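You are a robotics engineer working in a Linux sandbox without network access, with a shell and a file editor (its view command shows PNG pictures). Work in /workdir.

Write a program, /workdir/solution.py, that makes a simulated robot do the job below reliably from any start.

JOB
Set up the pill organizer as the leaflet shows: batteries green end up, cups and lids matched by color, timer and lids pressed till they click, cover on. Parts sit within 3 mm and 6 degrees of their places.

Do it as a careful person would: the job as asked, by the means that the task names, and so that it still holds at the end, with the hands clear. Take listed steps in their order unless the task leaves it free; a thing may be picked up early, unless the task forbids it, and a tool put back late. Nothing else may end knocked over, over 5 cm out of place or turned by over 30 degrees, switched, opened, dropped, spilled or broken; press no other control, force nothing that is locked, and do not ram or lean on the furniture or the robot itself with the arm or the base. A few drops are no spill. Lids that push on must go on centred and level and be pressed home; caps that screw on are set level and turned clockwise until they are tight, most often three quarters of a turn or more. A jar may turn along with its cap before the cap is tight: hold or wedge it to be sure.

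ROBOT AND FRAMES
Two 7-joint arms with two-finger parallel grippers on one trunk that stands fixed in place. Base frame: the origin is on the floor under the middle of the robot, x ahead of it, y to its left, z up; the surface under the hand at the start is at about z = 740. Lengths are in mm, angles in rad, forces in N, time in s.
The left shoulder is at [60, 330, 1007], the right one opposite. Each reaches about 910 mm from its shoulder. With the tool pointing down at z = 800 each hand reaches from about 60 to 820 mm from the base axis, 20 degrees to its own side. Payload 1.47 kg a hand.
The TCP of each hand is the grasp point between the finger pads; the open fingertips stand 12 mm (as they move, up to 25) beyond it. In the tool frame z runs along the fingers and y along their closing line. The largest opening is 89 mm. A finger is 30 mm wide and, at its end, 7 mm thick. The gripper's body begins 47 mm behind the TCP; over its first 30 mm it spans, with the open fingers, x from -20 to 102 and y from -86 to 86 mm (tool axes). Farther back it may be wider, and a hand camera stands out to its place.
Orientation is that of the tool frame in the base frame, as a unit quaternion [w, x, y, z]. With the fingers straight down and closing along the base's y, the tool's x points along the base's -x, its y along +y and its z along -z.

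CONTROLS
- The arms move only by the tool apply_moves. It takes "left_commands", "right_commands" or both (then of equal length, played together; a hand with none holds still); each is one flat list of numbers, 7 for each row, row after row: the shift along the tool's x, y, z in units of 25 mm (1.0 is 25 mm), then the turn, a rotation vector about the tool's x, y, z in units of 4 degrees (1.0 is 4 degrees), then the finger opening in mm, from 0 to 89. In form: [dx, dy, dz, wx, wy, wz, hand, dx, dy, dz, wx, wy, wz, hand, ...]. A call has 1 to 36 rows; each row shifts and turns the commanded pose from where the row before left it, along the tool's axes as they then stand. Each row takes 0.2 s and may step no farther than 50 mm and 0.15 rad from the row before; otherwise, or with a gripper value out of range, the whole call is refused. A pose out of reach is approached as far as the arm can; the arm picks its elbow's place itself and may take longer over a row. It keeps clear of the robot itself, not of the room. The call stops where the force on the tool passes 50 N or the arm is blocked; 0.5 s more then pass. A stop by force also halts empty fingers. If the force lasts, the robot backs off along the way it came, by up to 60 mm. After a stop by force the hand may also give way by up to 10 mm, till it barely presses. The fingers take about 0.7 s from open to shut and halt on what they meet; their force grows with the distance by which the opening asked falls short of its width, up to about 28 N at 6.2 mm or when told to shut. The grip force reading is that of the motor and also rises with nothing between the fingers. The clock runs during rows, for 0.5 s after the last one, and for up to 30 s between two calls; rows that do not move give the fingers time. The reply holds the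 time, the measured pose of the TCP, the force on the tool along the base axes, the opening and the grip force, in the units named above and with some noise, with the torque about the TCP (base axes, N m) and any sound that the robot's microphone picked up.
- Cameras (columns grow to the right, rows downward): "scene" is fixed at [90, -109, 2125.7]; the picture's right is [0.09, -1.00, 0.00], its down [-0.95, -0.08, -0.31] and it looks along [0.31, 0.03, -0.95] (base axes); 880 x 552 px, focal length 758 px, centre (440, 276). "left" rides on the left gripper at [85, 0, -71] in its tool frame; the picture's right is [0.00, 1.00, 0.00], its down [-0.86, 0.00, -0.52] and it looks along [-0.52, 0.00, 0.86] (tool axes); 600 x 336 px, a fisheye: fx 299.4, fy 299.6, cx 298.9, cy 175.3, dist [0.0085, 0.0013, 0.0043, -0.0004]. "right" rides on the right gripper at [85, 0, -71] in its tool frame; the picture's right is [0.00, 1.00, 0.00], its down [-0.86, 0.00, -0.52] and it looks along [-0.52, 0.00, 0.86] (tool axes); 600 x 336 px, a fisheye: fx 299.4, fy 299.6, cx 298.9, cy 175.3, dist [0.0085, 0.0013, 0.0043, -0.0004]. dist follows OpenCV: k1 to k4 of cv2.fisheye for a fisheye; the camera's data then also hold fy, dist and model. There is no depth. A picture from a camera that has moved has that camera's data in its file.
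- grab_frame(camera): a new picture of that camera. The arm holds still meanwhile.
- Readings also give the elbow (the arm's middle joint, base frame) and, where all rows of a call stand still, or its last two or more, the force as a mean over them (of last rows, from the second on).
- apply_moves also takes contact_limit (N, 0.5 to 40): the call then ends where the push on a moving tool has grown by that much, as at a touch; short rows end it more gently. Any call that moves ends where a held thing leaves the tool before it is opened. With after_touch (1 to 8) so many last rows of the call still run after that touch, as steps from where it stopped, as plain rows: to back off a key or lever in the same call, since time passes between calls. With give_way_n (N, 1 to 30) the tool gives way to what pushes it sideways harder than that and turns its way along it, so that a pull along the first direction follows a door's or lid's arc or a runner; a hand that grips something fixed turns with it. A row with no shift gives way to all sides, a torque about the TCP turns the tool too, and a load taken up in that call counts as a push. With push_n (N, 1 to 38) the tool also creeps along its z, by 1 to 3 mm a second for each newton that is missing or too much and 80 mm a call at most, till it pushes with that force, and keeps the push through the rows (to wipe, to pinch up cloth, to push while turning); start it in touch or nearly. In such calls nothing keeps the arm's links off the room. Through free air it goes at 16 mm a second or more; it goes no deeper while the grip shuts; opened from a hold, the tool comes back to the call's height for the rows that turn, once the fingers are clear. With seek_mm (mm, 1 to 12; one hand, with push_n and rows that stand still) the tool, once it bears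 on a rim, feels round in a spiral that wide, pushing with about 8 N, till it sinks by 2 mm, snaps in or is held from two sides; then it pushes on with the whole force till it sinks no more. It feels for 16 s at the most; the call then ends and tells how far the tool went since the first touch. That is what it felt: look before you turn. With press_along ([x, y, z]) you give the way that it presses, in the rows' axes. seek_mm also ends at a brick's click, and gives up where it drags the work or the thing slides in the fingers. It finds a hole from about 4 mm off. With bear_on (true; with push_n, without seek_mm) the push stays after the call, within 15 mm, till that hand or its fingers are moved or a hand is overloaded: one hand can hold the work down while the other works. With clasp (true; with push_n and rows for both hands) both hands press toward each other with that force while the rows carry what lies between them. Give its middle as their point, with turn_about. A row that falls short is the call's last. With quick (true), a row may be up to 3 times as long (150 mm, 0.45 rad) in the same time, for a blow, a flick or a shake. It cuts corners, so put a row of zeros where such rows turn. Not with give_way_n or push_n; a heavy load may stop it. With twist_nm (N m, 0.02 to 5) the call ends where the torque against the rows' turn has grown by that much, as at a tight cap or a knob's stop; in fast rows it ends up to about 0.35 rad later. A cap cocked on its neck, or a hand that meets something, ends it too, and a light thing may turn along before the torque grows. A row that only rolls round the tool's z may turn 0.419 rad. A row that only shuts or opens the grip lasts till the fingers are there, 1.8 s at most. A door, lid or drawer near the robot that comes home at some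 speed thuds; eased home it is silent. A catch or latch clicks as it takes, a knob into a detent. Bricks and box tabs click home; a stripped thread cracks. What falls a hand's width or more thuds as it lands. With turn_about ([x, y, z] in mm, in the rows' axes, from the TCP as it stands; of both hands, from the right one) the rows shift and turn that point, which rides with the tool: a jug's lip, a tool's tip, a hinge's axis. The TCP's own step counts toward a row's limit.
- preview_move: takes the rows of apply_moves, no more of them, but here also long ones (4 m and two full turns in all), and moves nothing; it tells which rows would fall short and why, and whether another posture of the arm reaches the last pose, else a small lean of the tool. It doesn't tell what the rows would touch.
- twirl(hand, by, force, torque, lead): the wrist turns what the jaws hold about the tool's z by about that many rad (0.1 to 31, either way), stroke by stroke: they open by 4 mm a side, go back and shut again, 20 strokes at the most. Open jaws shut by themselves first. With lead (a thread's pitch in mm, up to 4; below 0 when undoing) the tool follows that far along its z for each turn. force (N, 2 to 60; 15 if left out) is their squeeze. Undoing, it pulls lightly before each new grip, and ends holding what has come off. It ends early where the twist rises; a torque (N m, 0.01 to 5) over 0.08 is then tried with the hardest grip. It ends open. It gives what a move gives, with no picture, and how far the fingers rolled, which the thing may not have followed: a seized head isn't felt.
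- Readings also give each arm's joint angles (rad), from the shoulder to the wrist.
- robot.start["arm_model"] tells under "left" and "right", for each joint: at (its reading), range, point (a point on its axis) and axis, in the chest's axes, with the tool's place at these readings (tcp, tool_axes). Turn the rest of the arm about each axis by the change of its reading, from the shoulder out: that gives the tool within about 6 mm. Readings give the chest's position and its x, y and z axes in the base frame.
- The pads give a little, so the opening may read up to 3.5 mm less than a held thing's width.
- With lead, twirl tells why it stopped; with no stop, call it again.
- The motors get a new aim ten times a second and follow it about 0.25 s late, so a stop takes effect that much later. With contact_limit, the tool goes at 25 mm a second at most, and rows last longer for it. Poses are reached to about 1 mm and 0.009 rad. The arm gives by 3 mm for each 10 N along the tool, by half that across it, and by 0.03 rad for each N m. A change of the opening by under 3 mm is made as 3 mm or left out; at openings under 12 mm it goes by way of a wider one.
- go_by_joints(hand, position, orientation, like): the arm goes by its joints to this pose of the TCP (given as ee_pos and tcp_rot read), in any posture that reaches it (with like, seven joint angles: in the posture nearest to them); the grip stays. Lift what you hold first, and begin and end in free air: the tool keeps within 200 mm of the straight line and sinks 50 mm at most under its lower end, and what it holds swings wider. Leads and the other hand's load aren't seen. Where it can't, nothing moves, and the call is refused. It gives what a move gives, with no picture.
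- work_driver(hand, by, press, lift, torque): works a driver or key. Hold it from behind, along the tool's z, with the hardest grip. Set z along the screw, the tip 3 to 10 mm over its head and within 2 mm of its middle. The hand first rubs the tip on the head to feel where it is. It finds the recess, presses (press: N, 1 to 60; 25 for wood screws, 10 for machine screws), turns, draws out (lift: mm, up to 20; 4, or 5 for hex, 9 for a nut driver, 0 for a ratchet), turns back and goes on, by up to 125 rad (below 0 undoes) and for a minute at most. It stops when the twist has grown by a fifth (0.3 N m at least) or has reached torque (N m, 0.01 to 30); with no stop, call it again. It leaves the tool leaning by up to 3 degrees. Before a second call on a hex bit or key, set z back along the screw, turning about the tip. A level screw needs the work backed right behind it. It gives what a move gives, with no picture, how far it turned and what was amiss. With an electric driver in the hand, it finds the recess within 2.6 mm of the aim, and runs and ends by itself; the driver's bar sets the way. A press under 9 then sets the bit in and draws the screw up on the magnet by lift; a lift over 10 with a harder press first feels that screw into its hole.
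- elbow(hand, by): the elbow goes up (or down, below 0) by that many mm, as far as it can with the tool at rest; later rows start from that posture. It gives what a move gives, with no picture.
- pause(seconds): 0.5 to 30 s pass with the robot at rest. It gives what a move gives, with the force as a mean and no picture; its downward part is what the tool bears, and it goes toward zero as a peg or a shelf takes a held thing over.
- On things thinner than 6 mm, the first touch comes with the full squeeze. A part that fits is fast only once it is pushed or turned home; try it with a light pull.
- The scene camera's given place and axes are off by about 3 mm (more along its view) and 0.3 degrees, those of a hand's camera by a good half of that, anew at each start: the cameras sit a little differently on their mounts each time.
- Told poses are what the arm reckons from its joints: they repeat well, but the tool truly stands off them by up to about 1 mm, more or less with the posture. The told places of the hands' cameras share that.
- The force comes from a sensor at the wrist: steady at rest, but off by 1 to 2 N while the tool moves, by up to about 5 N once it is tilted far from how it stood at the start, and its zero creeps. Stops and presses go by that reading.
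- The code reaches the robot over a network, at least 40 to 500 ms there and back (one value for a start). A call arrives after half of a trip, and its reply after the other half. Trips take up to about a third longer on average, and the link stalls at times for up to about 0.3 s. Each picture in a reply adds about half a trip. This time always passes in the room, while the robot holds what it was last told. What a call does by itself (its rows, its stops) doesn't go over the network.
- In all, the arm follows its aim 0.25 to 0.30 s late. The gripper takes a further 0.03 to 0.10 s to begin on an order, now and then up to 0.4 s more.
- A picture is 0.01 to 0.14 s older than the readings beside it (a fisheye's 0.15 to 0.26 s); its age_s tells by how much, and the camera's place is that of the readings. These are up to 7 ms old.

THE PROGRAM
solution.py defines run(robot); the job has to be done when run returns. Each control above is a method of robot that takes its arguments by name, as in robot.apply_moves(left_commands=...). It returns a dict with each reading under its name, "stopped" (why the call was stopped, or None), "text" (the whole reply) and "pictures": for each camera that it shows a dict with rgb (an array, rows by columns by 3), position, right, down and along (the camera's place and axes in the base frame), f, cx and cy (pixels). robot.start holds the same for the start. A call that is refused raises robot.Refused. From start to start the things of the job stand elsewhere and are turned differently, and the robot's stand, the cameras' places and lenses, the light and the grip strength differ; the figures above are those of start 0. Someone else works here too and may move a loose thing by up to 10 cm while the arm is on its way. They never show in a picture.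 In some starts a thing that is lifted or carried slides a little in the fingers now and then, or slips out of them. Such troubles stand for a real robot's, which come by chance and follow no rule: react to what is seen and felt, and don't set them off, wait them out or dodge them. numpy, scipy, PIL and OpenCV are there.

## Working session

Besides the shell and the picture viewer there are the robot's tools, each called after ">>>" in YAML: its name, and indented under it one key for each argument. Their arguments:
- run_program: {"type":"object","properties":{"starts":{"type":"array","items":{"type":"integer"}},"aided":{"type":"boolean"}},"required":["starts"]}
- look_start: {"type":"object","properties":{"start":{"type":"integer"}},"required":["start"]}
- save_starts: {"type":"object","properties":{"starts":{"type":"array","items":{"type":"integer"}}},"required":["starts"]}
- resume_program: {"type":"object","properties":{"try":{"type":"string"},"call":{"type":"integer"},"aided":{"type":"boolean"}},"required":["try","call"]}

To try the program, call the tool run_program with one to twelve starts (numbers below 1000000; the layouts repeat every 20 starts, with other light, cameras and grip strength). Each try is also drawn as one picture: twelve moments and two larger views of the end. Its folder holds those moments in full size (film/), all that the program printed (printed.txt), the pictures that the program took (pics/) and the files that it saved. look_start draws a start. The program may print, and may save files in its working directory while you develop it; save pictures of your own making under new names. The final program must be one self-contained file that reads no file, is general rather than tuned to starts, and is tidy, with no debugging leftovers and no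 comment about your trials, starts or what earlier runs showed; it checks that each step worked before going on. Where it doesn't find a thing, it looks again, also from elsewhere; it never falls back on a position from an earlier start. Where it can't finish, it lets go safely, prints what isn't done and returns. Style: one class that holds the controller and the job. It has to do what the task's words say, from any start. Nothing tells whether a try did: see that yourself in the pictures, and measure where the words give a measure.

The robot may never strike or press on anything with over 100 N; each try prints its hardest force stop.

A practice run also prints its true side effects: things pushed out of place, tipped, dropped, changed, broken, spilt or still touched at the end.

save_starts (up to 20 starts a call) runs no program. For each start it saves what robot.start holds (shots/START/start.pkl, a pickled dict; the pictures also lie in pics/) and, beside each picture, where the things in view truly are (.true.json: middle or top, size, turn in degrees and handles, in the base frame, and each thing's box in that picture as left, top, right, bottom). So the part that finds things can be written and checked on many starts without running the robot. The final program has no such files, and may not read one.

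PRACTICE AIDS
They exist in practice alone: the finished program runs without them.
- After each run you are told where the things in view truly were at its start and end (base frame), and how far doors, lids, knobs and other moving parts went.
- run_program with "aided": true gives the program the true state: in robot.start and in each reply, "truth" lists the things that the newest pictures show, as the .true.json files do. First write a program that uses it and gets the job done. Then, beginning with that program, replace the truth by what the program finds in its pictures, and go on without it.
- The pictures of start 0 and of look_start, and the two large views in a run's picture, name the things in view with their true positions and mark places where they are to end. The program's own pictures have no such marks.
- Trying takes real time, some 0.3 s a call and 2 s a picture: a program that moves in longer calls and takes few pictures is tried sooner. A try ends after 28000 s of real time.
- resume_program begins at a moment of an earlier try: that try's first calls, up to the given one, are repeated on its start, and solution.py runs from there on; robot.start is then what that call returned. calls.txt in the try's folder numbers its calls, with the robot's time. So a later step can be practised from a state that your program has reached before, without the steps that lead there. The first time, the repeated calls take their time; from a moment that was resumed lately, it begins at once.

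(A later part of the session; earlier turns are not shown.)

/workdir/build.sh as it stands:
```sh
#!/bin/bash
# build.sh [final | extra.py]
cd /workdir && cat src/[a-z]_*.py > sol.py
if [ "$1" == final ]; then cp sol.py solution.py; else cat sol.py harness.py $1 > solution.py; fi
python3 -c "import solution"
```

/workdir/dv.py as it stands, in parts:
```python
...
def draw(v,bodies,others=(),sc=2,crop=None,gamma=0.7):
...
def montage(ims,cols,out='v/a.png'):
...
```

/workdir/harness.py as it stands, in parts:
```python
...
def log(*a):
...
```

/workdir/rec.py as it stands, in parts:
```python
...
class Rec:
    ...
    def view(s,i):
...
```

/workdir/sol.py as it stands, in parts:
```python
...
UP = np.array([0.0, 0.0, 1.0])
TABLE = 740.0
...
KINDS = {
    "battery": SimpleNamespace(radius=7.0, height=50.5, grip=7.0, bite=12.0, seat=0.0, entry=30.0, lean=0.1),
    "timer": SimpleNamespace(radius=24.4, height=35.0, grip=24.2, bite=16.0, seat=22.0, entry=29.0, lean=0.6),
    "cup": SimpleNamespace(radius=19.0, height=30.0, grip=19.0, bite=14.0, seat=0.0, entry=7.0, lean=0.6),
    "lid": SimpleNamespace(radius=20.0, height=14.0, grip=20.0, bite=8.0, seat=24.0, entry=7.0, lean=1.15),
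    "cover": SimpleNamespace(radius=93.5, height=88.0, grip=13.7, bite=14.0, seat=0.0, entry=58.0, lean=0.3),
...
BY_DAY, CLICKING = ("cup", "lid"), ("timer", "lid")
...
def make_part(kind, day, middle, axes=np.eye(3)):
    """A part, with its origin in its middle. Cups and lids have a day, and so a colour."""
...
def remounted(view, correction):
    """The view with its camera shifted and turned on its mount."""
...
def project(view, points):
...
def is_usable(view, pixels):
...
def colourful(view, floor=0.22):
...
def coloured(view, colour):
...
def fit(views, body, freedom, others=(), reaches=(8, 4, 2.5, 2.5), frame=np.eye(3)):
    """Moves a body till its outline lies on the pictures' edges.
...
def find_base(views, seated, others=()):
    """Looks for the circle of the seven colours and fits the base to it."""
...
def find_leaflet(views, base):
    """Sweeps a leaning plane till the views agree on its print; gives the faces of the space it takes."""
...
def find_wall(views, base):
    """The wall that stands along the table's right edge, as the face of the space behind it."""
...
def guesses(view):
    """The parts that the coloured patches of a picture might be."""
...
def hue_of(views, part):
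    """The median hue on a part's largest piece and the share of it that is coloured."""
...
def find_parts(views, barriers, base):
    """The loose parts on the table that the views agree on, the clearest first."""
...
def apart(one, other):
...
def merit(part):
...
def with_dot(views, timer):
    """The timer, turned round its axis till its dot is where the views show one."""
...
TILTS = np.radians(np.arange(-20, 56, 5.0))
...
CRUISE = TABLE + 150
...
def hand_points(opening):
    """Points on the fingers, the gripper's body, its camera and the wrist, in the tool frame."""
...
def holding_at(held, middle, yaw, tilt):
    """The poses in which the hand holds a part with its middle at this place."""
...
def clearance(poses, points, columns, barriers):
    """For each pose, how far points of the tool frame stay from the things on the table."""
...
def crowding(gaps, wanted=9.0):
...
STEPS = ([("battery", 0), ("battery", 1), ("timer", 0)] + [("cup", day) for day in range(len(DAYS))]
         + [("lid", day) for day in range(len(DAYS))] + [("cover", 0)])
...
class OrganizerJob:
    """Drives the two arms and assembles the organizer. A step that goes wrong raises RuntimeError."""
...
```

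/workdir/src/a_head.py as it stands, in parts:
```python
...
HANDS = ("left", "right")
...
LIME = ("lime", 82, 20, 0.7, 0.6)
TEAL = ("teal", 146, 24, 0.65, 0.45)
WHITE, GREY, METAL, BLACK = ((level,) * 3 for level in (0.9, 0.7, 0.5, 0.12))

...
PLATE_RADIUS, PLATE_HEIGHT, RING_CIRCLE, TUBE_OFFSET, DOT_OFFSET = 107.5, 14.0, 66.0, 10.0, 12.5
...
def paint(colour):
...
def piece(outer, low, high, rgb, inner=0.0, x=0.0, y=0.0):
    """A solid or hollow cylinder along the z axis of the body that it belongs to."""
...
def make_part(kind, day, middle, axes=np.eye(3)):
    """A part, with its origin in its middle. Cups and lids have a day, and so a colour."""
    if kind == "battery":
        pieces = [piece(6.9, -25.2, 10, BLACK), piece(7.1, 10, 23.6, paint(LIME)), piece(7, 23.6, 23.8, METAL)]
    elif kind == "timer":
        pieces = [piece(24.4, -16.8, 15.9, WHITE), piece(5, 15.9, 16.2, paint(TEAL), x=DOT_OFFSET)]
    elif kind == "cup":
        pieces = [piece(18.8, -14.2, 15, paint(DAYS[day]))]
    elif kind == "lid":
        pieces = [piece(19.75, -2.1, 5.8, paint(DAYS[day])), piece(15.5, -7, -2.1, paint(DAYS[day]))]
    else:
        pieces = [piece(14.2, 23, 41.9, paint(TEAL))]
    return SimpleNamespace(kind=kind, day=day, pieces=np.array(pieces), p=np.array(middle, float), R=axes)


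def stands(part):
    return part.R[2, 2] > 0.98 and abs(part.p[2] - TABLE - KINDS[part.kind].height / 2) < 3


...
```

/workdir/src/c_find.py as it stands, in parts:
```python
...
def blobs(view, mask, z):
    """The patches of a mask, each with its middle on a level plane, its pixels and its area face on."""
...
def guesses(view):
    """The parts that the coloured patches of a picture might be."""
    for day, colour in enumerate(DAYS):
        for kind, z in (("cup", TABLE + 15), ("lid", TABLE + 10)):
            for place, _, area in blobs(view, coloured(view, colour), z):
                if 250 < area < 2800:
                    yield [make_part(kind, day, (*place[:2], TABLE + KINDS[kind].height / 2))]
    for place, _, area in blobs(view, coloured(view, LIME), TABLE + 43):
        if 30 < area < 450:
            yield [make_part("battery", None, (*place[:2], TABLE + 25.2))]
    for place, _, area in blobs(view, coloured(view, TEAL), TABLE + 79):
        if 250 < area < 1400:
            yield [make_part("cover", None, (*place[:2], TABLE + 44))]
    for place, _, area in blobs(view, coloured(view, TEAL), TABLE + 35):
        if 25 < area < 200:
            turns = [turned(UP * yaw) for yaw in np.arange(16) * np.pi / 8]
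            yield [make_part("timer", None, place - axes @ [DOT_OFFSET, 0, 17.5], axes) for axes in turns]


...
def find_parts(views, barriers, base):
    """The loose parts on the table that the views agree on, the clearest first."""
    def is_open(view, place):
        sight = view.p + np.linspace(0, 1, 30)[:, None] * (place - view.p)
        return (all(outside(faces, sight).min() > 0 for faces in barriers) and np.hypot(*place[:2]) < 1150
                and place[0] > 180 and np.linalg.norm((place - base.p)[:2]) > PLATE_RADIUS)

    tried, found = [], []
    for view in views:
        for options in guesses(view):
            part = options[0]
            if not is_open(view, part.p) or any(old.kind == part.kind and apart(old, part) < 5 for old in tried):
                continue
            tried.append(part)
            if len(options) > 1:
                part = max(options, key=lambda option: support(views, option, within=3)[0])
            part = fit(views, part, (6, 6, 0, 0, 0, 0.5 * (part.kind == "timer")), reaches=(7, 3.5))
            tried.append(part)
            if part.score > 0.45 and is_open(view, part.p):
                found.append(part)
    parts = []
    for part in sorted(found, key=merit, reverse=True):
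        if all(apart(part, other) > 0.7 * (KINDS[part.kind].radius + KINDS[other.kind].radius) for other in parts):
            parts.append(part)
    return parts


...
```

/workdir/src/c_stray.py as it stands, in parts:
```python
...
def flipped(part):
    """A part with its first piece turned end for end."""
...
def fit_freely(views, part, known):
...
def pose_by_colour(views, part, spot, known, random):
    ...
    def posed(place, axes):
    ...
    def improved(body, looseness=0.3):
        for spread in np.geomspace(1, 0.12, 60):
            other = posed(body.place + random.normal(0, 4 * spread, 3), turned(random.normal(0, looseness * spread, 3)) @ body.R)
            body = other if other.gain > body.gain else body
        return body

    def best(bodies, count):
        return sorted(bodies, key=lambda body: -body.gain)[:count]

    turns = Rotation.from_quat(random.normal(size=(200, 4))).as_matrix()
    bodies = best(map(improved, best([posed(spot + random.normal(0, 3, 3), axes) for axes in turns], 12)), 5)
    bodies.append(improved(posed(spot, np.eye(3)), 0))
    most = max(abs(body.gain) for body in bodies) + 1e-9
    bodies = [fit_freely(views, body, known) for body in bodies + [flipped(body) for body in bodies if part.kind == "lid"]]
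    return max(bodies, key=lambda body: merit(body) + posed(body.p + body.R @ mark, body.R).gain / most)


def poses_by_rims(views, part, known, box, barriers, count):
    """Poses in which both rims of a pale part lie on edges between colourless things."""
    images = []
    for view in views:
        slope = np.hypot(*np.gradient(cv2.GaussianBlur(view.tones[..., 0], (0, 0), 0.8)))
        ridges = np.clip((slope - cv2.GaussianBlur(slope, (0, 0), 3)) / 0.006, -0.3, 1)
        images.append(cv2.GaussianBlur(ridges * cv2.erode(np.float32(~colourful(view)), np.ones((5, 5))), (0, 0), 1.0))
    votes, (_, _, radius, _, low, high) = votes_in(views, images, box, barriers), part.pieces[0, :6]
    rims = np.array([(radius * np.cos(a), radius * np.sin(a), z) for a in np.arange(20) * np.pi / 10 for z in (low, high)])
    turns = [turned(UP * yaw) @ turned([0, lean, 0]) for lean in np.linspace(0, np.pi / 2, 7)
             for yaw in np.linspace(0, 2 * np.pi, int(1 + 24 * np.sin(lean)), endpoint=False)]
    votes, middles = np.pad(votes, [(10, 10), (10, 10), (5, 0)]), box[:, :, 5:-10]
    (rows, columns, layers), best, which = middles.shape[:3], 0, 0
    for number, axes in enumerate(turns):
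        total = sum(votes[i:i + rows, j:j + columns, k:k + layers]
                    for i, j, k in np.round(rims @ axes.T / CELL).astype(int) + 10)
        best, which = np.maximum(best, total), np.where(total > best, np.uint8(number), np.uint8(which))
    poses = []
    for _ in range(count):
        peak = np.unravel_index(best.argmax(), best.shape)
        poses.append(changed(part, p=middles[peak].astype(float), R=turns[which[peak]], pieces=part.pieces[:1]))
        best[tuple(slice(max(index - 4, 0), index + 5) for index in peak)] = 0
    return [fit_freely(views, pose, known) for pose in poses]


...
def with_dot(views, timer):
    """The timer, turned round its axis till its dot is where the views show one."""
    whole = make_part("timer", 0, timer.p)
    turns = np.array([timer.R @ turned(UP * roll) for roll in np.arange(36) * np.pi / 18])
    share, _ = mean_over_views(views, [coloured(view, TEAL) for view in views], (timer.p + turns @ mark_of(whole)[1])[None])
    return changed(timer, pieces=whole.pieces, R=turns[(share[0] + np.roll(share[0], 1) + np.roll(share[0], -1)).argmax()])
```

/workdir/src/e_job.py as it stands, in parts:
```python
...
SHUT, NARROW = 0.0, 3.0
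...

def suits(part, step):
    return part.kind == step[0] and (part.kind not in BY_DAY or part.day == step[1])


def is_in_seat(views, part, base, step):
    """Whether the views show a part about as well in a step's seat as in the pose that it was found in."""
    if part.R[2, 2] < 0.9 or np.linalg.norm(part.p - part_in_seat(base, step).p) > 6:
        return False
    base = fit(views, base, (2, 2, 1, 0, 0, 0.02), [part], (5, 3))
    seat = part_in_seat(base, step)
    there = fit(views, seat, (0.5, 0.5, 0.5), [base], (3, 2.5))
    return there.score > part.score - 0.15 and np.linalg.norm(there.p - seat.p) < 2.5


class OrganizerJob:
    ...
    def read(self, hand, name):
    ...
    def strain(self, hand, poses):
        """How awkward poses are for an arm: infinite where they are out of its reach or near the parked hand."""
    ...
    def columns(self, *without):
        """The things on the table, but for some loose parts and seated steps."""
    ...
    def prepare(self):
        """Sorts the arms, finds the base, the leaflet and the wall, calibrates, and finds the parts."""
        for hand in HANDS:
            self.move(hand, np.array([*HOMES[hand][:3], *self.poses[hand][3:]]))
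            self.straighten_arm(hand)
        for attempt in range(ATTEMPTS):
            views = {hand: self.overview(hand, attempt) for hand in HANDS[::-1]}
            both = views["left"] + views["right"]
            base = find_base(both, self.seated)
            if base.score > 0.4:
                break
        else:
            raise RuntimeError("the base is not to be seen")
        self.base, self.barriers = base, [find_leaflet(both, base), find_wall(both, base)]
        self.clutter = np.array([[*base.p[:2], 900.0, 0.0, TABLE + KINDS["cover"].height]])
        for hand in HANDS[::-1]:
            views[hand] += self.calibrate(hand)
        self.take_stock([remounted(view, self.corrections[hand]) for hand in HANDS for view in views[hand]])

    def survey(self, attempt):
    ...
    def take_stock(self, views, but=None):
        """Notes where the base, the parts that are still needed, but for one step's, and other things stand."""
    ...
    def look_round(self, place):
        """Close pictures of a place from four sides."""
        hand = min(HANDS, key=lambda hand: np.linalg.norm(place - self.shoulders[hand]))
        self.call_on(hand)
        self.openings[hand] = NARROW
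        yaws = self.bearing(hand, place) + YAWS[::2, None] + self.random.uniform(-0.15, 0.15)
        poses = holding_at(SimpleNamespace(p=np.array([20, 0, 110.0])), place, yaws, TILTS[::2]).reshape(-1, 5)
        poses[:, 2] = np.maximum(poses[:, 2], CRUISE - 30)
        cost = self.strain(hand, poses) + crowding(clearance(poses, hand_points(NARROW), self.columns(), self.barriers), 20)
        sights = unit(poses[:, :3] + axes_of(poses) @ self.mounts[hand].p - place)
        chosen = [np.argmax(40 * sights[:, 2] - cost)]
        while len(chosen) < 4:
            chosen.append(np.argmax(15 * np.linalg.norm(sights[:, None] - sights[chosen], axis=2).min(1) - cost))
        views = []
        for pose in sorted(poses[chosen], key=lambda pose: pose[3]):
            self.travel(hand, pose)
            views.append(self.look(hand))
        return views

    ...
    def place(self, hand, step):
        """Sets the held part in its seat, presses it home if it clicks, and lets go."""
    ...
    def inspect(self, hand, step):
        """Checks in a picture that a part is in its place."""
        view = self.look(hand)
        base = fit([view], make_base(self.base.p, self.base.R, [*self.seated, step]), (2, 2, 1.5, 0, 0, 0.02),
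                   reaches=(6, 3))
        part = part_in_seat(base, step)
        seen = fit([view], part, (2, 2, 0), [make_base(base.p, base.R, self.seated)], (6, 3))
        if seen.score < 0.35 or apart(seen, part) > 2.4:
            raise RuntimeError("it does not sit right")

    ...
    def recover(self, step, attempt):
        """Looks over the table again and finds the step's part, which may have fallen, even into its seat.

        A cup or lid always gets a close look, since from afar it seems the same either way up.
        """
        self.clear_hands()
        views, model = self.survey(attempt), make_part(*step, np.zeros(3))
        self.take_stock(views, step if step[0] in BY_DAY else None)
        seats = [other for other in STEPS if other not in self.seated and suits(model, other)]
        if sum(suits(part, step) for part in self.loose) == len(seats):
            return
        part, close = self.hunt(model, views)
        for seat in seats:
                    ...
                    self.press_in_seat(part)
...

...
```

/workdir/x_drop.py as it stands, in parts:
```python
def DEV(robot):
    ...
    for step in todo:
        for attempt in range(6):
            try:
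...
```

View /workdir/runs/020_start22/film.png

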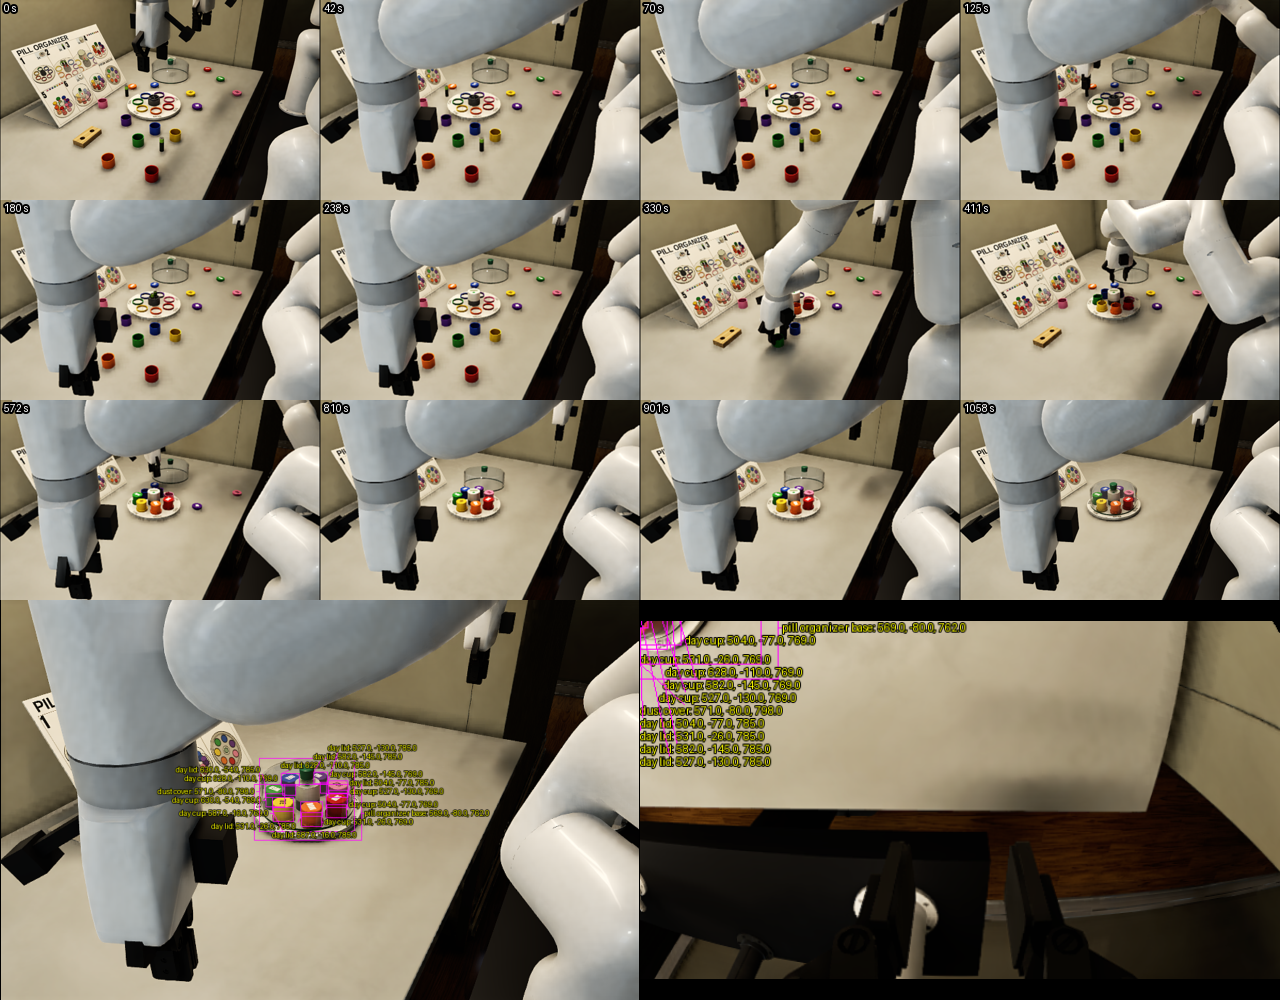

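```bash
cd /workdir && grep -n '#35[89] \|#36[0-5] \|#39[4-7] ' runs/020_start22/log.txt | cut -c1-250 | grep -v 'fit ' ; cat > t22.py <<'E'
from rec import *
R=Rec('020_start22')
ids=[p for p in R.pics if 363<p<=394][-4:]+[p for p in R.pics if 396<p<=428][-4:]
montage([draw(R.view(i),[],sc=1) for i in ids],2)
E
python3 t22.py
```

```text
998: 777.7 #358     . apply r 11 {'contact_limit': 4.0} [644.4, -380.4, 838.2] w 43.2 F [-0.5, 0.4, -0.2] j [-0.1  0.5 -0.   1.7  0.   0.9 -0. ] 
999: 777.7 #358    < lower -0.56
1000: 777.7 #359    pic 116 right
1003: 779.3 #360    . apply r 1  [644.5, -380.4, 838.7] w 29.6 F [-0.7, 0.3, -0.1] j [-0.1  0.5 -0.   1.7  0.   0.9 -0. ] 
1004: 781.1 #361    . apply r 5  [644.2, -380.1, 853.4] w 29.6 F [-0.5, 0.1, -2.4] j [-0.1  0.5 -0.   1.7  0.   0.9 -0. ] 
1005: 781.1 #362    pic 117 right
1006: 781.1 #362    > gauge (right, view, (1, 1, 0))
1014: 781.1 #362    < gauge cover[ 644.04 -380.39  799.02] l0.0 s0.66/24
1015: 781.1 #362    held cover[-0.48  0.06 54.38] l179.6 s0.66/24
1016: 781.1 #362   > place (right, (cover, 0))
1017: 781.1 #362    > sight (right, (cover, 0))
1018: 784.5 #363     . apply r 17  [590.7, -167.1, 920.3] w 0.0 F [-0.6, 0.7, -0.3] j [ 0.2  0.3  0.1  1.8 -0.1  1.   0. ] ['stopped in row 11 (right hand): the held thing left the tool; the comm']
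1019: 784.5 #363    !  sight RuntimeError('it slipped out of the fingers')
1020: 784.5 #363   !  place RuntimeError('it slipped out of the fingers')
1021: 784.5 #363  !  fit_part RuntimeError('it slipped out of the fingers')
1022: 784.5 #363  > recover ((cover, 0), 0)
1023: 784.5 #363   > clear_hands ()
1024: 785.8 #364    . apply l 3  [361.7, 501.3, 978.9] w 3.9 F [0.4, 0.0, -0.1] j [-0.9 -0.4  0.3  2.4  0.2  1.2 -0.3] 
1025: 787.1 #365    . apply r 3  [590.7, -167.2, 920.3] w 0.0 F [-0.6, 0.4, -0.4] j [ 0.2  0.3  0.1  1.8 -0.   1.   0. ] 
1026: 787.1 #365   > survey (0)
1062: 855.2 #394     pic 129 right
1063: 855.2 #394    < look_round (view, view, view, view)
1064: 855.2 #394    pose [4] cover0[ 656.1  -242.61  786.62] l49.8 s0.73/208 axis [-0.76 -0.06  0.65] top 0.00
1065: 855.2 #394   < hunt (cover0[ 656.1  -242.61  786.62] l49.8 s0.73/208, (view, view, view, view))
1066: 855.2 #394   in_seat False
1067: 855.2 #394  > fit_part ((cover, 0))
1068: 855.2 #394   > plan_rescue (cover0[ 656.1  -242.61  786.62] l49.8 s0.73/208)
1069: 855.2 #394   < plan_rescue (right, [ 612.65 -245.91  822.59    0.08    0.44], 36.40, cover0[24.3  -0.   51.01] l155.2 s0.73/208)
1070: 855.2 #394   > rescue (cover0[ 656.1  -242.61  786.62] l49.8 s0.73/208, right, [ 612.65 -245.91  822.59    0.08    0.44], 36.40, cover0[24.3  -0.   51.01] l155.2 s0.73/208)
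1071: 868.5 #395    . apply r 35  [612.8, -245.7, 887.4] w 35.9 F [-0.8, 0.5, -0.1] j [-0.1  0.2  0.2  2.2 -0.2  0.3  0.3] 
1072: 868.5 #395    > lower (right, [ 612.65 -245.91  822.59    0.08    0.44], 3.00)
1073: 871.2 #396     . apply r 22 {'contact_limit': 4.0} [613.5, -245.9, 866.6] w 35.9 F [-0.5, 0.4, 0.7] j [-0.1  0.2  0.2  2.3 -0.3  0.2  0.3] ['stopped in row 10 (right hand): the force on the tool changed by as mu']
1074: 871.2 #396    < lower 44.01
1075: 871.2 #396   !  rescue RuntimeError('the fingers met something on their way down')
1076: 871.2 #396  !  fit_part RuntimeError('the fingers met something on their way down')
1077: 871.2 #396  > recover ((cover, 0), 1)
1078: 871.2 #396   > clear_hands ()
1079: 872.6 #397    . apply l 3  [360.1, 500.5, 980.2] w 3.9 F [0.6, 0.0, -0.1] j [-0.9 -0.5  0.3  2.4  0.1  1.2 -0.3] 
```

View /workdir/v/a.png

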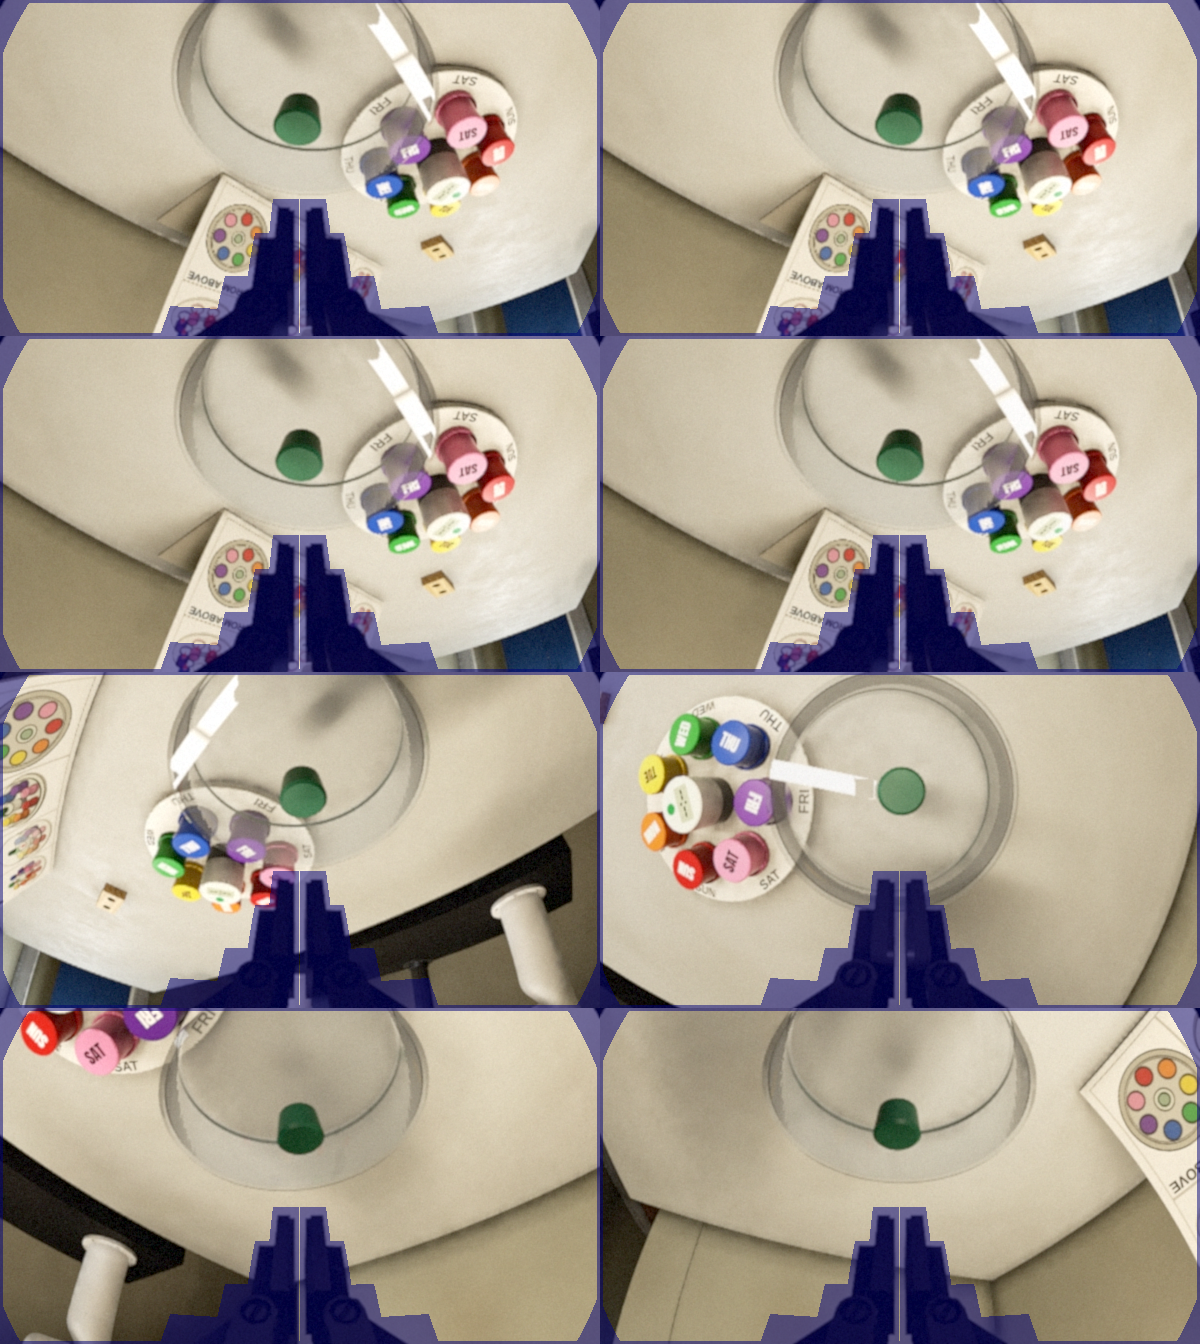

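```bash
cd /workdir && cat > t27.py <<'E'
from rec import *
import sys
def stock(run,k):
    R=Rec(run); calls=[int(c) for c in re.findall(r'#(\d+)\s+> take_stock',R.log)]; c=calls[k]
    ids=[p for p in R.pics if p<=c][-(14 if k==0 else 8):]; return R,[R.view(i) for i in ids]
ims=[]
for run,k,kind,day,xy in (('020_start27',0,'timer',0,None),('020_start27',1,'cup',6,(603,149)),('020_start31',2,'cover',0,(680,-327))):
    R,vs=stock(run,k)
    if xy is None: xy=np.array(re.search(r'timer\[(.*?)\]',R.log)[1].split(),float)[:2]
    part=make_part(kind,day,(*xy,TABLE+KINDS[kind].height/2)); f=fit(vs,part,(6,6,0,0,0,.5*(kind=='timer')),reaches=(7,3.5)); print(run,kind,f.p,f.score,f.count)
    for v in vs:
        g=[o for o in guesses(v) if o[0].kind==kind and apart(o[0],part)<40]
        u=project(v,part.p+UP*KINDS[kind].height/2)
        if is_usable(v,u):
            print('  ',v.call,[round(apart(o[0],part)) for o in g],v.hsv[int(u[1]),int(u[0])]); ims.append(draw(v,[f],sc=2,crop=(part.p+UP*KINDS[kind].height/3,40)))
montage(ims,8)
E
python3 t27.py
```

```text
020_start27 timer [ 356.59 -477.11  757.5 ] 0.71484375 504
   6 [] [64.78  0.31  0.4 ]
   8 [] [74.13  0.14  0.64]
   17 [] [83.57  0.14  0.64]
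   29 [] [95.89  0.16  0.65]
020_start27 cup [601.9  149.38 755.  ] 0.8663366336633663 396
   81 [2, 2] [350.92   0.44   0.67]
   83 [0] [347.32   0.73   0.4 ]
   85 [1, 2] [356.33   0.35   0.67]
   91 [21, 2] [350.23   0.83   0.39]
   95 [22, 2] [348.87   0.84   0.37]
020_start31 cover [ 681.18 -327.3   784.  ] 0.8068965517241379 137
   255 [1] [143.91   0.52   0.39]
   257 [2] [143.76   0.55   0.39]
```

View /workdir/v/a.png

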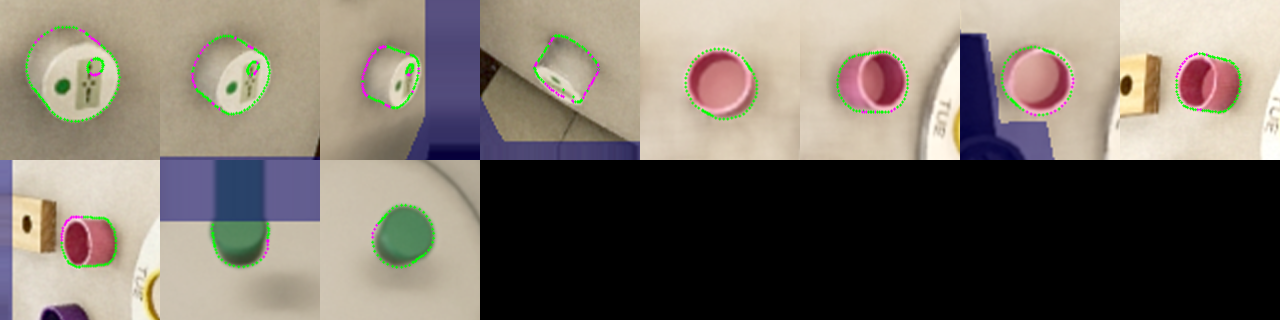

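```bash
cd /workdir && cat > t27.py <<'E'
from rec import *
import sys
def stock(run,k):
    R=Rec(run); calls=[int(c) for c in re.findall(r'#(\d+)\s+> take_stock',R.log)]; c=calls[k]
    ids=[p for p in R.pics if p<=c][-(14 if k==0 else 8):]; return R,[R.view(i) for i in ids]
for run,k,kind,day,xy,seated in (('020_start27',0,'timer',0,(356,-477),0),('020_start27',1,'cup',6,(603,149),2),('020_start31',2,'cover',0,(680,-327),9)):
    R,vs=stock(run,k); base=find_base(vs,STEPS[:seated]); bar=[find_leaflet(vs,base),find_wall(vs,base)]
    if kind=='timer':
        t=with_dot(vs,make_part('timer',0,(356.6,-477.1,757.5)))
        for v in vs:
            for a in np.arange(12)*np.pi/6:
                u=project(v,t.p+[12.5*np.cos(a),12.5*np.sin(a),16])
                if is_usable(v,u) and colourful(v)[int(u[1]),int(u[0])]: print(v.call,round(a,1),v.hsv[int(u[1]),int(u[0])])
    f0=sol.fit
    def f(*a,**k):
        o=f0(*a,**k)
        if np.hypot(*(o.p[:2]-xy))<80: print('  fit',o.kind,o.day,o.p,'%.2f'%o.score,o.count,'%.2f'%merit(o))
        return o
    sol.fit=f; ps=find_parts(vs,bar,base); sol.fit=f0
    for p in ps:
        if p.kind==kind or np.hypot(*(p.p[:2]-xy))<80: print(p.kind,p.day,p.p,'%.2f'%p.score,p.count,hue_of(vs,p) if p.kind in BY_DAY else '')
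E
python3 t27.py; grep -A18 '#96 .*> take_stock\|#9[0-9] .*> take_stock' runs/020_start27/log.txt | cut -c1-100 | head -24
```

```text
6 1.6 [119.49   0.67   0.28]
6 2.1 [110.4    0.47   0.33]
6 3.7 [69.75  0.33  0.32]
8 1.6 [122.55   0.33   0.51]
8 2.1 [117.42   0.46   0.42]
  fit cup 0 [601.25 149.73 755.  ] 0.56 396 0.51
  fit lid 0 [602.03 149.87 747.  ] 0.49 297 0.43
  fit cup 1 [606.4  226.67 755.  ] 0.26 278 0.23
  fit lid 1 [606.85 215.58 747.  ] 0.27 217 0.23
  fit cup 0 [600.86 137.59 755.  ] 0.20 402 0.19
  fit lid 0 [602.08 146.   747.  ] 0.41 299 0.36
  fit cup 1 [604.46 209.   755.  ] 0.26 292 0.23
  fit cup 2 [606.69 226.55 755.  ] 0.26 278 0.22
  fit lid 2 [607.39 221.01 747.  ] 0.19 214 0.16
  fit lid 6 [602.05 149.41 747.  ] 0.62 297 0.55
cup 4 [376.39  51.19 755.  ] 0.97 368 (np.float32(232.38977), 0.995850622406639)
cup 1 [470.47 191.09 755.  ] 0.94 396 (np.float32(41.739838), 0.9961089494163424)
cup 0 [420.39 326.86 755.  ] 0.96 219 (np.float32(1.7543259), 0.993103448275862)
cup 5 [529.   184.92 755.  ] 0.91 345 (np.float32(274.4168), 0.9730941704035875)
cup 1 [520.38 321.88 755.  ] 0.90 235 (np.float32(15.482613), 0.967741935483871)
cup 3 [470.72 255.72 755.  ] 0.84 332 (np.float32(112.078705), 0.9772727272727273)
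lid 6 [602.05 149.41 747.  ] 0.62 297 (np.float32(346.9859), 0.9923076923076923)
  fit cover None [ 680.54 -324.9   784.  ] 0.45 137 0.35
 213.3 #96   > take_stock ((view, view, view, view, view, view), None)
 213.3 #96   base base[554.06  -6.15 754.  ] l0.0 s0.92/6950 clutter 163
 213.3 #96      timer[ 356.74 -477.67  757.5 ] l0.0 s0.76/322
 213.3 #96      cup4[376.4   51.15 755.  ] l0.0 s0.97/368
 213.3 #96      cup2[470.49 191.06 755.  ] l0.0 s0.94/396
 213.3 #96      cup0[420.4  326.85 755.  ] l0.0 s0.96/219
 213.3 #96      cup5[529.01 184.9  755.  ] l0.0 s0.91/345
 213.3 #96      cup1[520.4  321.79 755.  ] l0.0 s0.90/235
 213.3 #96      cup3[470.73 255.76 755.  ] l0.0 s0.83/332
 213.3 #96      lid0[ 513.39 -491.48  747.  ] l0.0 s0.96/229
 213.3 #96      lid1[ 602.37 -171.91  747.  ] l0.0 s0.89/297
 213.3 #96      lid5[ 363.48 -125.53  747.  ] l0.0 s0.88/270
 213.3 #96      lid3[ 455.41 -415.2   747.  ] l0.0 s0.94/162
 213.3 #96      lid4[ 502.73 -226.72  747.  ] l0.0 s0.83/267
 213.3 #96      lid2[ 407.47 -229.84  747.  ] l0.0 s0.76/209
 213.3 #96      lid6[ 319.44 -241.88  747.  ] l0.0 s0.80/157
 213.3 #96      cover[ 731.06 -353.81  784.  ] l0.0 s0.82/150
 213.3 #96  > fit_part ((timer, 0))
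 213.3 #96   > plan_grasp (timer[ 356.74 -477.67  757.5 ] l0.0 s0.76/322, (timer, 0))
```

```bash
cd /workdir && python3 - <<'E'
def sub(p,*pairs):
    s=open(p).read()
    for a,b in pairs:
        assert s.count(a)==1,(p,a,s.count(a)); s=s.replace(a,b)
    open(p,'w').write(s)
sub('src/a_head.py',('TEAL = ("teal", 146, 24, 0.65, 0.45)\n','TEAL = ("teal", 146, 28, 0.65, 0.45)\nDOT = ("dot", 138, 38, 0.65, 0.45)\n'),
 ('piece(5, 15.9, 16.2, paint(TEAL), x=DOT_OFFSET)','piece(5, 15.9, 16.2, paint(DOT), x=DOT_OFFSET)'))
sub('src/c_find.py',('blobs(view, coloured(view, TEAL), TABLE + 35)','blobs(view, coloured(view, DOT), TABLE + 35)'),
 ('''            if not is_open(view, part.p) or any(old.kind == part.kind and apart(old, part) < 5 for old in tried):
''','''            if not is_open(view, part.p) or any(suits(old, (part.kind, part.day)) and apart(old, part) < 5 for old in tried):
'''),
 ('''            part = fit(views, part, (6, 6, 0, 0, 0, 0.5 * (part.kind == "timer")), reaches=(7, 3.5))
''','''            guess, freedom = part, (6, 6, 0, 0, 0, 0.5 * (part.kind == "timer"))
            part = fit(views, guess, freedom, reaches=(7, 3.5))
            if 0.3 < part.score < 0.7:
                part = max(part, fit(views, guess, freedom, reaches=(3, 2.5)), key=merit)
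'''))
sub('src/c_stray.py',('[coloured(view, TEAL) for view in views]','[coloured(view, DOT) for view in views]'),
 ('''    return max(bodies, key=lambda body: merit(body) + posed(body.p + body.R @ mark, body.R).gain / most)''',
  '''    return max((body for body in bodies if part.kind != "cover" or body.R[2, 2] > 0.75), default=upright,
               key=lambda body: merit(body) + posed(body.p + body.R @ mark, body.R).gain / most)'''))
s=open('src/c_stray.py').read()
a=s.index('    turns = Rotation.from_quat(random.normal'); b=s.index('def poses_by_rims')
s=s[:a]+'''    turns = Rotation.from_quat(random.normal(size=(200, 4))).as_matrix()
    bodies = best(map(improved, best([posed(spot + random.normal(0, 3, 3), axes) for axes in turns], 12)), 5)
    bodies.append(improved(posed(spot, np.eye(3)), 0))
    most = max(abs(body.gain) for body in bodies) + 1e-9
    bodies = [fit_freely(views, body, known) for body in bodies + [flipped(body) for body in bodies if part.kind == "lid"]]
    return max(bodies, key=lambda body: merit(body) + posed(body.p + body.R @ mark, body.R).gain / most
               - (part.kind == "cover" and abs(body.R[2, 2]) < 0.75))


'''+s[b:]
open('src/c_stray.py','w').write(s)
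s=open('src/e_job.py').read()
a=s.index('def suits'); b=s.index('def is_in_seat'); f=s[a:b]; s=s[:a]+s[b:]
open('src/e_job.py','w').write(s)
sub('src/a_head.py',('def stands(part)',f+'def stands(part)'))
sub('src/e_job.py',
 ('''        self.take_stock([remounted(view, self.corrections[hand]) for hand in HANDS for view in views[hand]])
''','''        views = [remounted(view, self.corrections[hand]) for hand in HANDS for view in views[hand]]
        self.take_stock(views)
        for attempt in (1, 2):
            if len(self.loose) < len(STEPS):
                views += self.survey(attempt)
                self.take_stock(views)
'''),
 ('''        poses = holding_at(SimpleNamespace(p=np.array([20, 0, 110.0])), place, yaws, TILTS[::2]).reshape(-1, 5)
        poses[:, 2] = np.maximum(poses[:, 2], CRUISE - 30)
        cost = self.strain(hand, poses) + crowding(clearance(poses, hand_points(NARROW), self.columns(), self.barriers), 20)
''','''        poses = np.vstack([holding_at(SimpleNamespace(p=np.array([x, 0, z])), place, yaws, TILTS[::2]).reshape(-1, 5)
                           for x, z in ((20, 110), (0, 160))])
        poses[:, 2] = np.maximum(poses[:, 2], CRUISE - 30)
        cost = self.strain(hand, poses) + crowding(clearance(poses, hand_points(NARROW), self.columns(), self.barriers), 20)
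        cost[len(poses) // 2:] += 3
'''),
 ('''        if seen.score < 0.35 or apart(seen, part) > 2.4:
''','''        if (seen.score < 0.35 or apart(seen, part) > 2.4) and (part.kind != "timer" or seen.count > 25):
'''),
 ('''        """Checks in a picture that a part is in its place."""''','''        """Checks in a picture that a part is in its place. From straight above, the timer is white on white."""'''),
 ('''        self.take_stock(views, step if step[0] in BY_DAY else None)
''','''        before = [part for part in self.loose if not suits(part, step)]
        self.take_stock(views, step if step[0] in BY_DAY else None)
        self.loose += [old for old in before if not any(suits(part, (old.kind, old.day)) for part in self.loose)]
'''),
 ('''        A cup or lid always gets a close look, since from afar it seems the same either way up.
''','''        A cup or lid always gets a close look, since from afar it seems the same either way up.
        Other parts that do not show this time are taken to be where they were.
'''))
E
./build.sh; python3 t27.py | grep -v '  fit\|^[0-9]'; grep -n 'inspect' -A3 runs/020_start*/log.txt | grep 'fit timer' | cut -c1-130
```

```text
timer None [ 356.5  -477.69  757.5 ] 0.76 513 
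cup 4 [376.39  51.19 755.  ] 0.97 368 (np.float32(232.38977), 0.995850622406639)
cup 1 [470.47 191.09 755.  ] 0.94 396 (np.float32(41.739838), 0.9961089494163424)
cup 0 [420.39 326.86 755.  ] 0.96 219 (np.float32(1.7543259), 0.993103448275862)
cup 5 [529.   184.92 755.  ] 0.91 345 (np.float32(274.4168), 0.9730941704035875)
cup 6 [601.91 149.41 755.  ] 0.87 396 (np.float32(345.20844), 0.9921875)
cup 1 [520.38 321.88 755.  ] 0.90 235 (np.float32(15.482613), 0.967741935483871)
cup 3 [470.72 255.72 755.  ] 0.84 332 (np.float32(112.078705), 0.9772727272727273)
runs/020_start20/log.txt-221- 247.9 #87     fit timer0[536.44 -19.71 793.77] l0.0 s0.76/25 d [0.07 0.34 0.  ]
runs/020_start21/log.txt-234- 218.5 #92     fit timer0[556.01 -48.75 793.37] l0.0 s0.76/25 d [0.48 0.51 0.  ]
runs/020_start22/log.txt-237- 232.3 #89     fit timer0[569.62 -79.95 793.76] l0.0 s0.76/25 d [0.42 0.27 0.  ]
runs/020_start23/log.txt-218- 218.8 #88     fit timer0[ 543.33 -121.79  793.56] l0.0 s0.73/22 d [0.49 0.28 0.  ]
runs/020_start24/log.txt-305- 303.0 #121     fit timer0[595.36 -65.16 793.79] l0.0 s0.76/25 d [0.29 0.22 0.  ]
runs/020_start25/log.txt-224- 216.3 #88     fit timer0[ 589.01 -157.15  793.61] l0.0 s0.73/22 d [0.54 0.22 0.  ]
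runs/020_start26/log.txt-417- 455.2 #167     fit timer0[ 569.7  -123.07  793.64] l0.0 s0.78/29 d [0.57 0.23 0.  ]
runs/020_start27/log.txt-272- 268.0 #114     fit timer0[554.15  -6.38 793.6 ] l0.0 s0.74/23 d [0.43 0.36 0.  ]
runs/020_start28/log.txt-211- 218.5 #89     fit timer0[646.62  34.35 793.76] l0.0 s0.72/24 d [-0.01  0.02  0.  ]
runs/020_start29/log.txt-226- 225.8 #90     fit timer0[ 547.5  -164.98  793.62] l0.0 s0.77/31 d [0.59 0.27 0.  ]
runs/020_start30/log.txt-219- 262.9 #89     fit timer0[ 596.8  -164.83  794.29] l0.0 s0.00/0 d [0. 0. 0.]
runs/020_start31/log.txt-236- 241.8 #94     fit timer0[588.7   32.11 793.74] l0.0 s0.78/28 d [0.48 0.58 0.  ]
```

```bash
cd /workdir && sed -i 's/seen.count > 25/seen.count > 10/' src/e_job.py && ./build.sh && cat > t28.py <<'E'
from rec import *
R=Rec('020_start31'); c=[int(c) for c in re.findall(r'#(\d+)\s+> take_stock',R.log)][2]; vs=[R.view(i) for i in [p for p in R.pics if p<=c][-8:]]
for v in vs:
    for o in guesses(v):
        if o[0].kind=='cover' and np.hypot(*(o[0].p[:2]-(680,-327)))<60:
            g=o[0]; print(v.call,g.p,[(f.p,round(f.score,2),f.count) for f in (fit(vs,g,(6,6,0),reaches=r) for r in ((7,3.5),(3,2.5),(7,3.5,2.5),(10,6,3)))])
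    for place,_,area in blobs(v,coloured(v,TEAL),TABLE+79): print('   blob',v.call,place,round(area))
E
python3 t28.py
```

```text
242 [ 672.75 -311.82  784.  ] [(array([ 680.54, -324.9 ,  784.  ]), np.float64(0.45), 137), (array([ 678.5 , -320.84,  784.  ]), np.float64(0.22), 143), (array([ 681.14, -327.01,  784.  ]), np.float64(0.81), 137), (array([ 681.17, -327.28,  784.  ]), np.float64(0.81), 137)]
   blob 242 [638.74  56.12 819.  ] 355
   blob 242 [ 672.75 -311.82  819.  ] 357
   blob 242 [586.79  45.77 819.  ] 70
   blob 242 [ 405.18 -201.08  819.  ] 330
   blob 244 [636.85  87.08 819.  ] 628
   blob 244 [587.49  53.84 819.  ] 44
   blob 246 [810.74 273.3  819.  ] 88
   blob 246 [788.03 171.75 819.  ] 61
   blob 246 [788.69  67.48 819.  ] 37
   blob 246 [646.78  67.04 819.  ] 416
   blob 246 [589.98  49.6  819.  ] 57
   blob 251 [ 392.75 -273.41  819.  ] 109
   blob 253 [ 670.93 -324.16  819.  ] 216
   blob 253 [636.95  35.48 819.  ] 379
   blob 253 [587.12  38.85 819.  ] 65
   blob 253 [ 406.67 -245.24  819.  ] 309
255 [ 678.69 -326.39  784.  ] [(array([ 681.18, -327.3 ,  784.  ]), np.float64(0.81), 137), (array([ 681.2 , -327.31,  784.  ]), np.float64(0.81), 137), (array([ 681.2, -327.3,  784. ]), np.float64(0.81), 137), (array([ 681.19, -327.3 ,  784.  ]), np.float64(0.81), 137)]
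   blob 255 [ 678.69 -326.39  819.  ] 481
   blob 255 [635.3    4.63 819.  ] 388
   blob 255 [628.35 -23.09 819.  ] 82
   blob 255 [587.82  31.62 819.  ] 25
   blob 255 [ 420.47 -287.03  819.  ] 135
257 [ 681.36 -327.94  784.  ] [(array([ 681.19, -327.3 ,  784.  ]), np.float64(0.81), 137), (array([ 681.2 , -327.31,  784.  ]), np.float64(0.81), 137), (array([ 681.2 , -327.31,  784.  ]), np.float64(0.81), 137), (array([ 681.2 , -327.31,  784.  ]), np.float64(0.81), 137)]
   blob 257 [ 681.36 -327.94  819.  ] 651
   blob 257 [647.3   24.06 819.  ] 420
   blob 257 [646.8    6.73 819.  ] 19
   blob 257 [639.32  -9.44 819.  ] 53
   blob 257 [590.34  35.91 819.  ] 45
```

```bash
cd /workdir && python3 - <<'E'
p='src/c_find.py'; s=open(p).read()
a='''            guess, freedom = part, (6, 6, 0, 0, 0, 0.5 * (part.kind == "timer"))
            part = fit(views, guess, freedom, reaches=(7, 3.5))
            if 0.3 < part.score < 0.7:
                part = max(part, fit(views, guess, freedom, reaches=(3, 2.5)), key=merit)
'''
b='''            freedom = (6, 6, 0, 0, 0, 0.5 * (part.kind == "timer"))
            part = fit(views, part, freedom, reaches=(7, 3.5))
            if 0.25 < part.score < 0.7:
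                part = fit(views, part, freedom, reaches=(4, 2.5))
'''
assert a in s; open(p,'w').write(s.replace(a,b))
E
./build.sh; cat > t29.py <<'E'
# re-run take_stock on all recorded surveys, compare with logged
from rec import *
import os,sys
from multiprocessing import Pool
def job(run):
    R=Rec(run); out=[]
    for k,m in enumerate(re.finditer(r'#(\d+)\s+> take_stock \(\(.*?\), ?(.*?)\)\n|#(\d+)\s+> take_stock',R.log)):
        c=int(m[1] or m[3]); ids=[p for p in R.pics if p<=c][-(14 if k==0 else 8):]; vs=[R.view(i) for i in ids]
        done=re.findall(r'> inspect \(\w+, \((\w+), (\d)\)\)',R.log[:m.start()]); seated=list(dict.fromkeys((a,int(b)) for a,b in done))
        class Rb: start=R.start
        j=OrganizerJob(Rb); j.seated=seated
        if k==0: base=find_base(vs,[]); bar=[find_leaflet(vs,base),find_wall(vs,base)]
        j.barriers=bar; t=time.time(); j.take_stock(vs)
        need=[s for s in STEPS if s not in seated]
        miss=[s for s in need if not any(suits(p,s) for p in j.loose)]
        out.append('%s:%d/%d%s min%.2f %.0fs'%(c,len(j.loose),len(need),miss or '',min([p.score for p in j.loose] or [1]),time.time()-t))
    print(run,out,flush=True)
if __name__=='__main__': Pool(2).map(job,sys.argv[1:],1)
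E
OMP_NUM_THREADS=1 python3 t29.py $(cd runs; ls -d 020_*)
```

```text
020_start20 ['38:18/18 min0.79 23s']
020_start21 ['38:18/18 min0.78 25s']
020_start23 ['38:18/18 min0.74 25s', '318:3/3 min0.77 7s']
020_start22 ['38:18/18 min0.69 30s', '297:4/4 min0.79 8s', "386:0/1[('cover', 0)] min1.00 6s", "420:0/1[('cover', 0)] min1.00 7s", '459:1/1 min0.83 7s']
020_start24 ['39:18/18 min0.77 25s', '85:17/17 min0.81 12s', '251:9/9 min0.77 8s']
020_start25 ['38:18/18 min0.76 20s', '167:12/12 min0.82 8s']
020_start27 ['39:18/18 min0.76 21s', '96:16/16 min0.76 10s', '230:9/9 min0.77 7s', '401:1/1 min0.80 6s']
020_start26 ['38:18/18 min0.73 23s', "88:16/17[('battery', 1)] min0.74 10s", '129:17/17 min0.80 11s', '213:14/14 min0.75 11s']
020_start28 ['39:18/18 min0.85 22s', '334:2/2 min0.85 6s']
020_start29 ['38:18/18 min0.80 22s']
020_start31 ['39:18/18 min0.75 25s', '217:9/9 min0.77 7s', '258:9/9 min0.81 8s', '422:1/1 min0.80 5s']
020_start30 ['38:18/18 min0.78 26s', '112:15/15 min0.83 12s', "170:13/14[('cup', 1)] min0.76 12s", '211:14/14 min0.84 10s', '292:11/11 min0.83 7s']
```

```bash
cd /workdir && sed -i "s/^SEED = 0; PLANS = .*/SEED = 1; PLANS = list('AAABBLLLC'); LEANS = [0, 0.5, 0.8, 1.1]/; s/for attempt in range(6):/for attempt in range(7):/" x_drop.py && ./build.sh x_drop.py && tail -3 solution.py
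```

```text
        else:
            print(step, 'FAILED'); break
SEED = 1; PLANS = list('AAABBLLLC'); LEANS = [0, 0.5, 0.8, 1.1]
```

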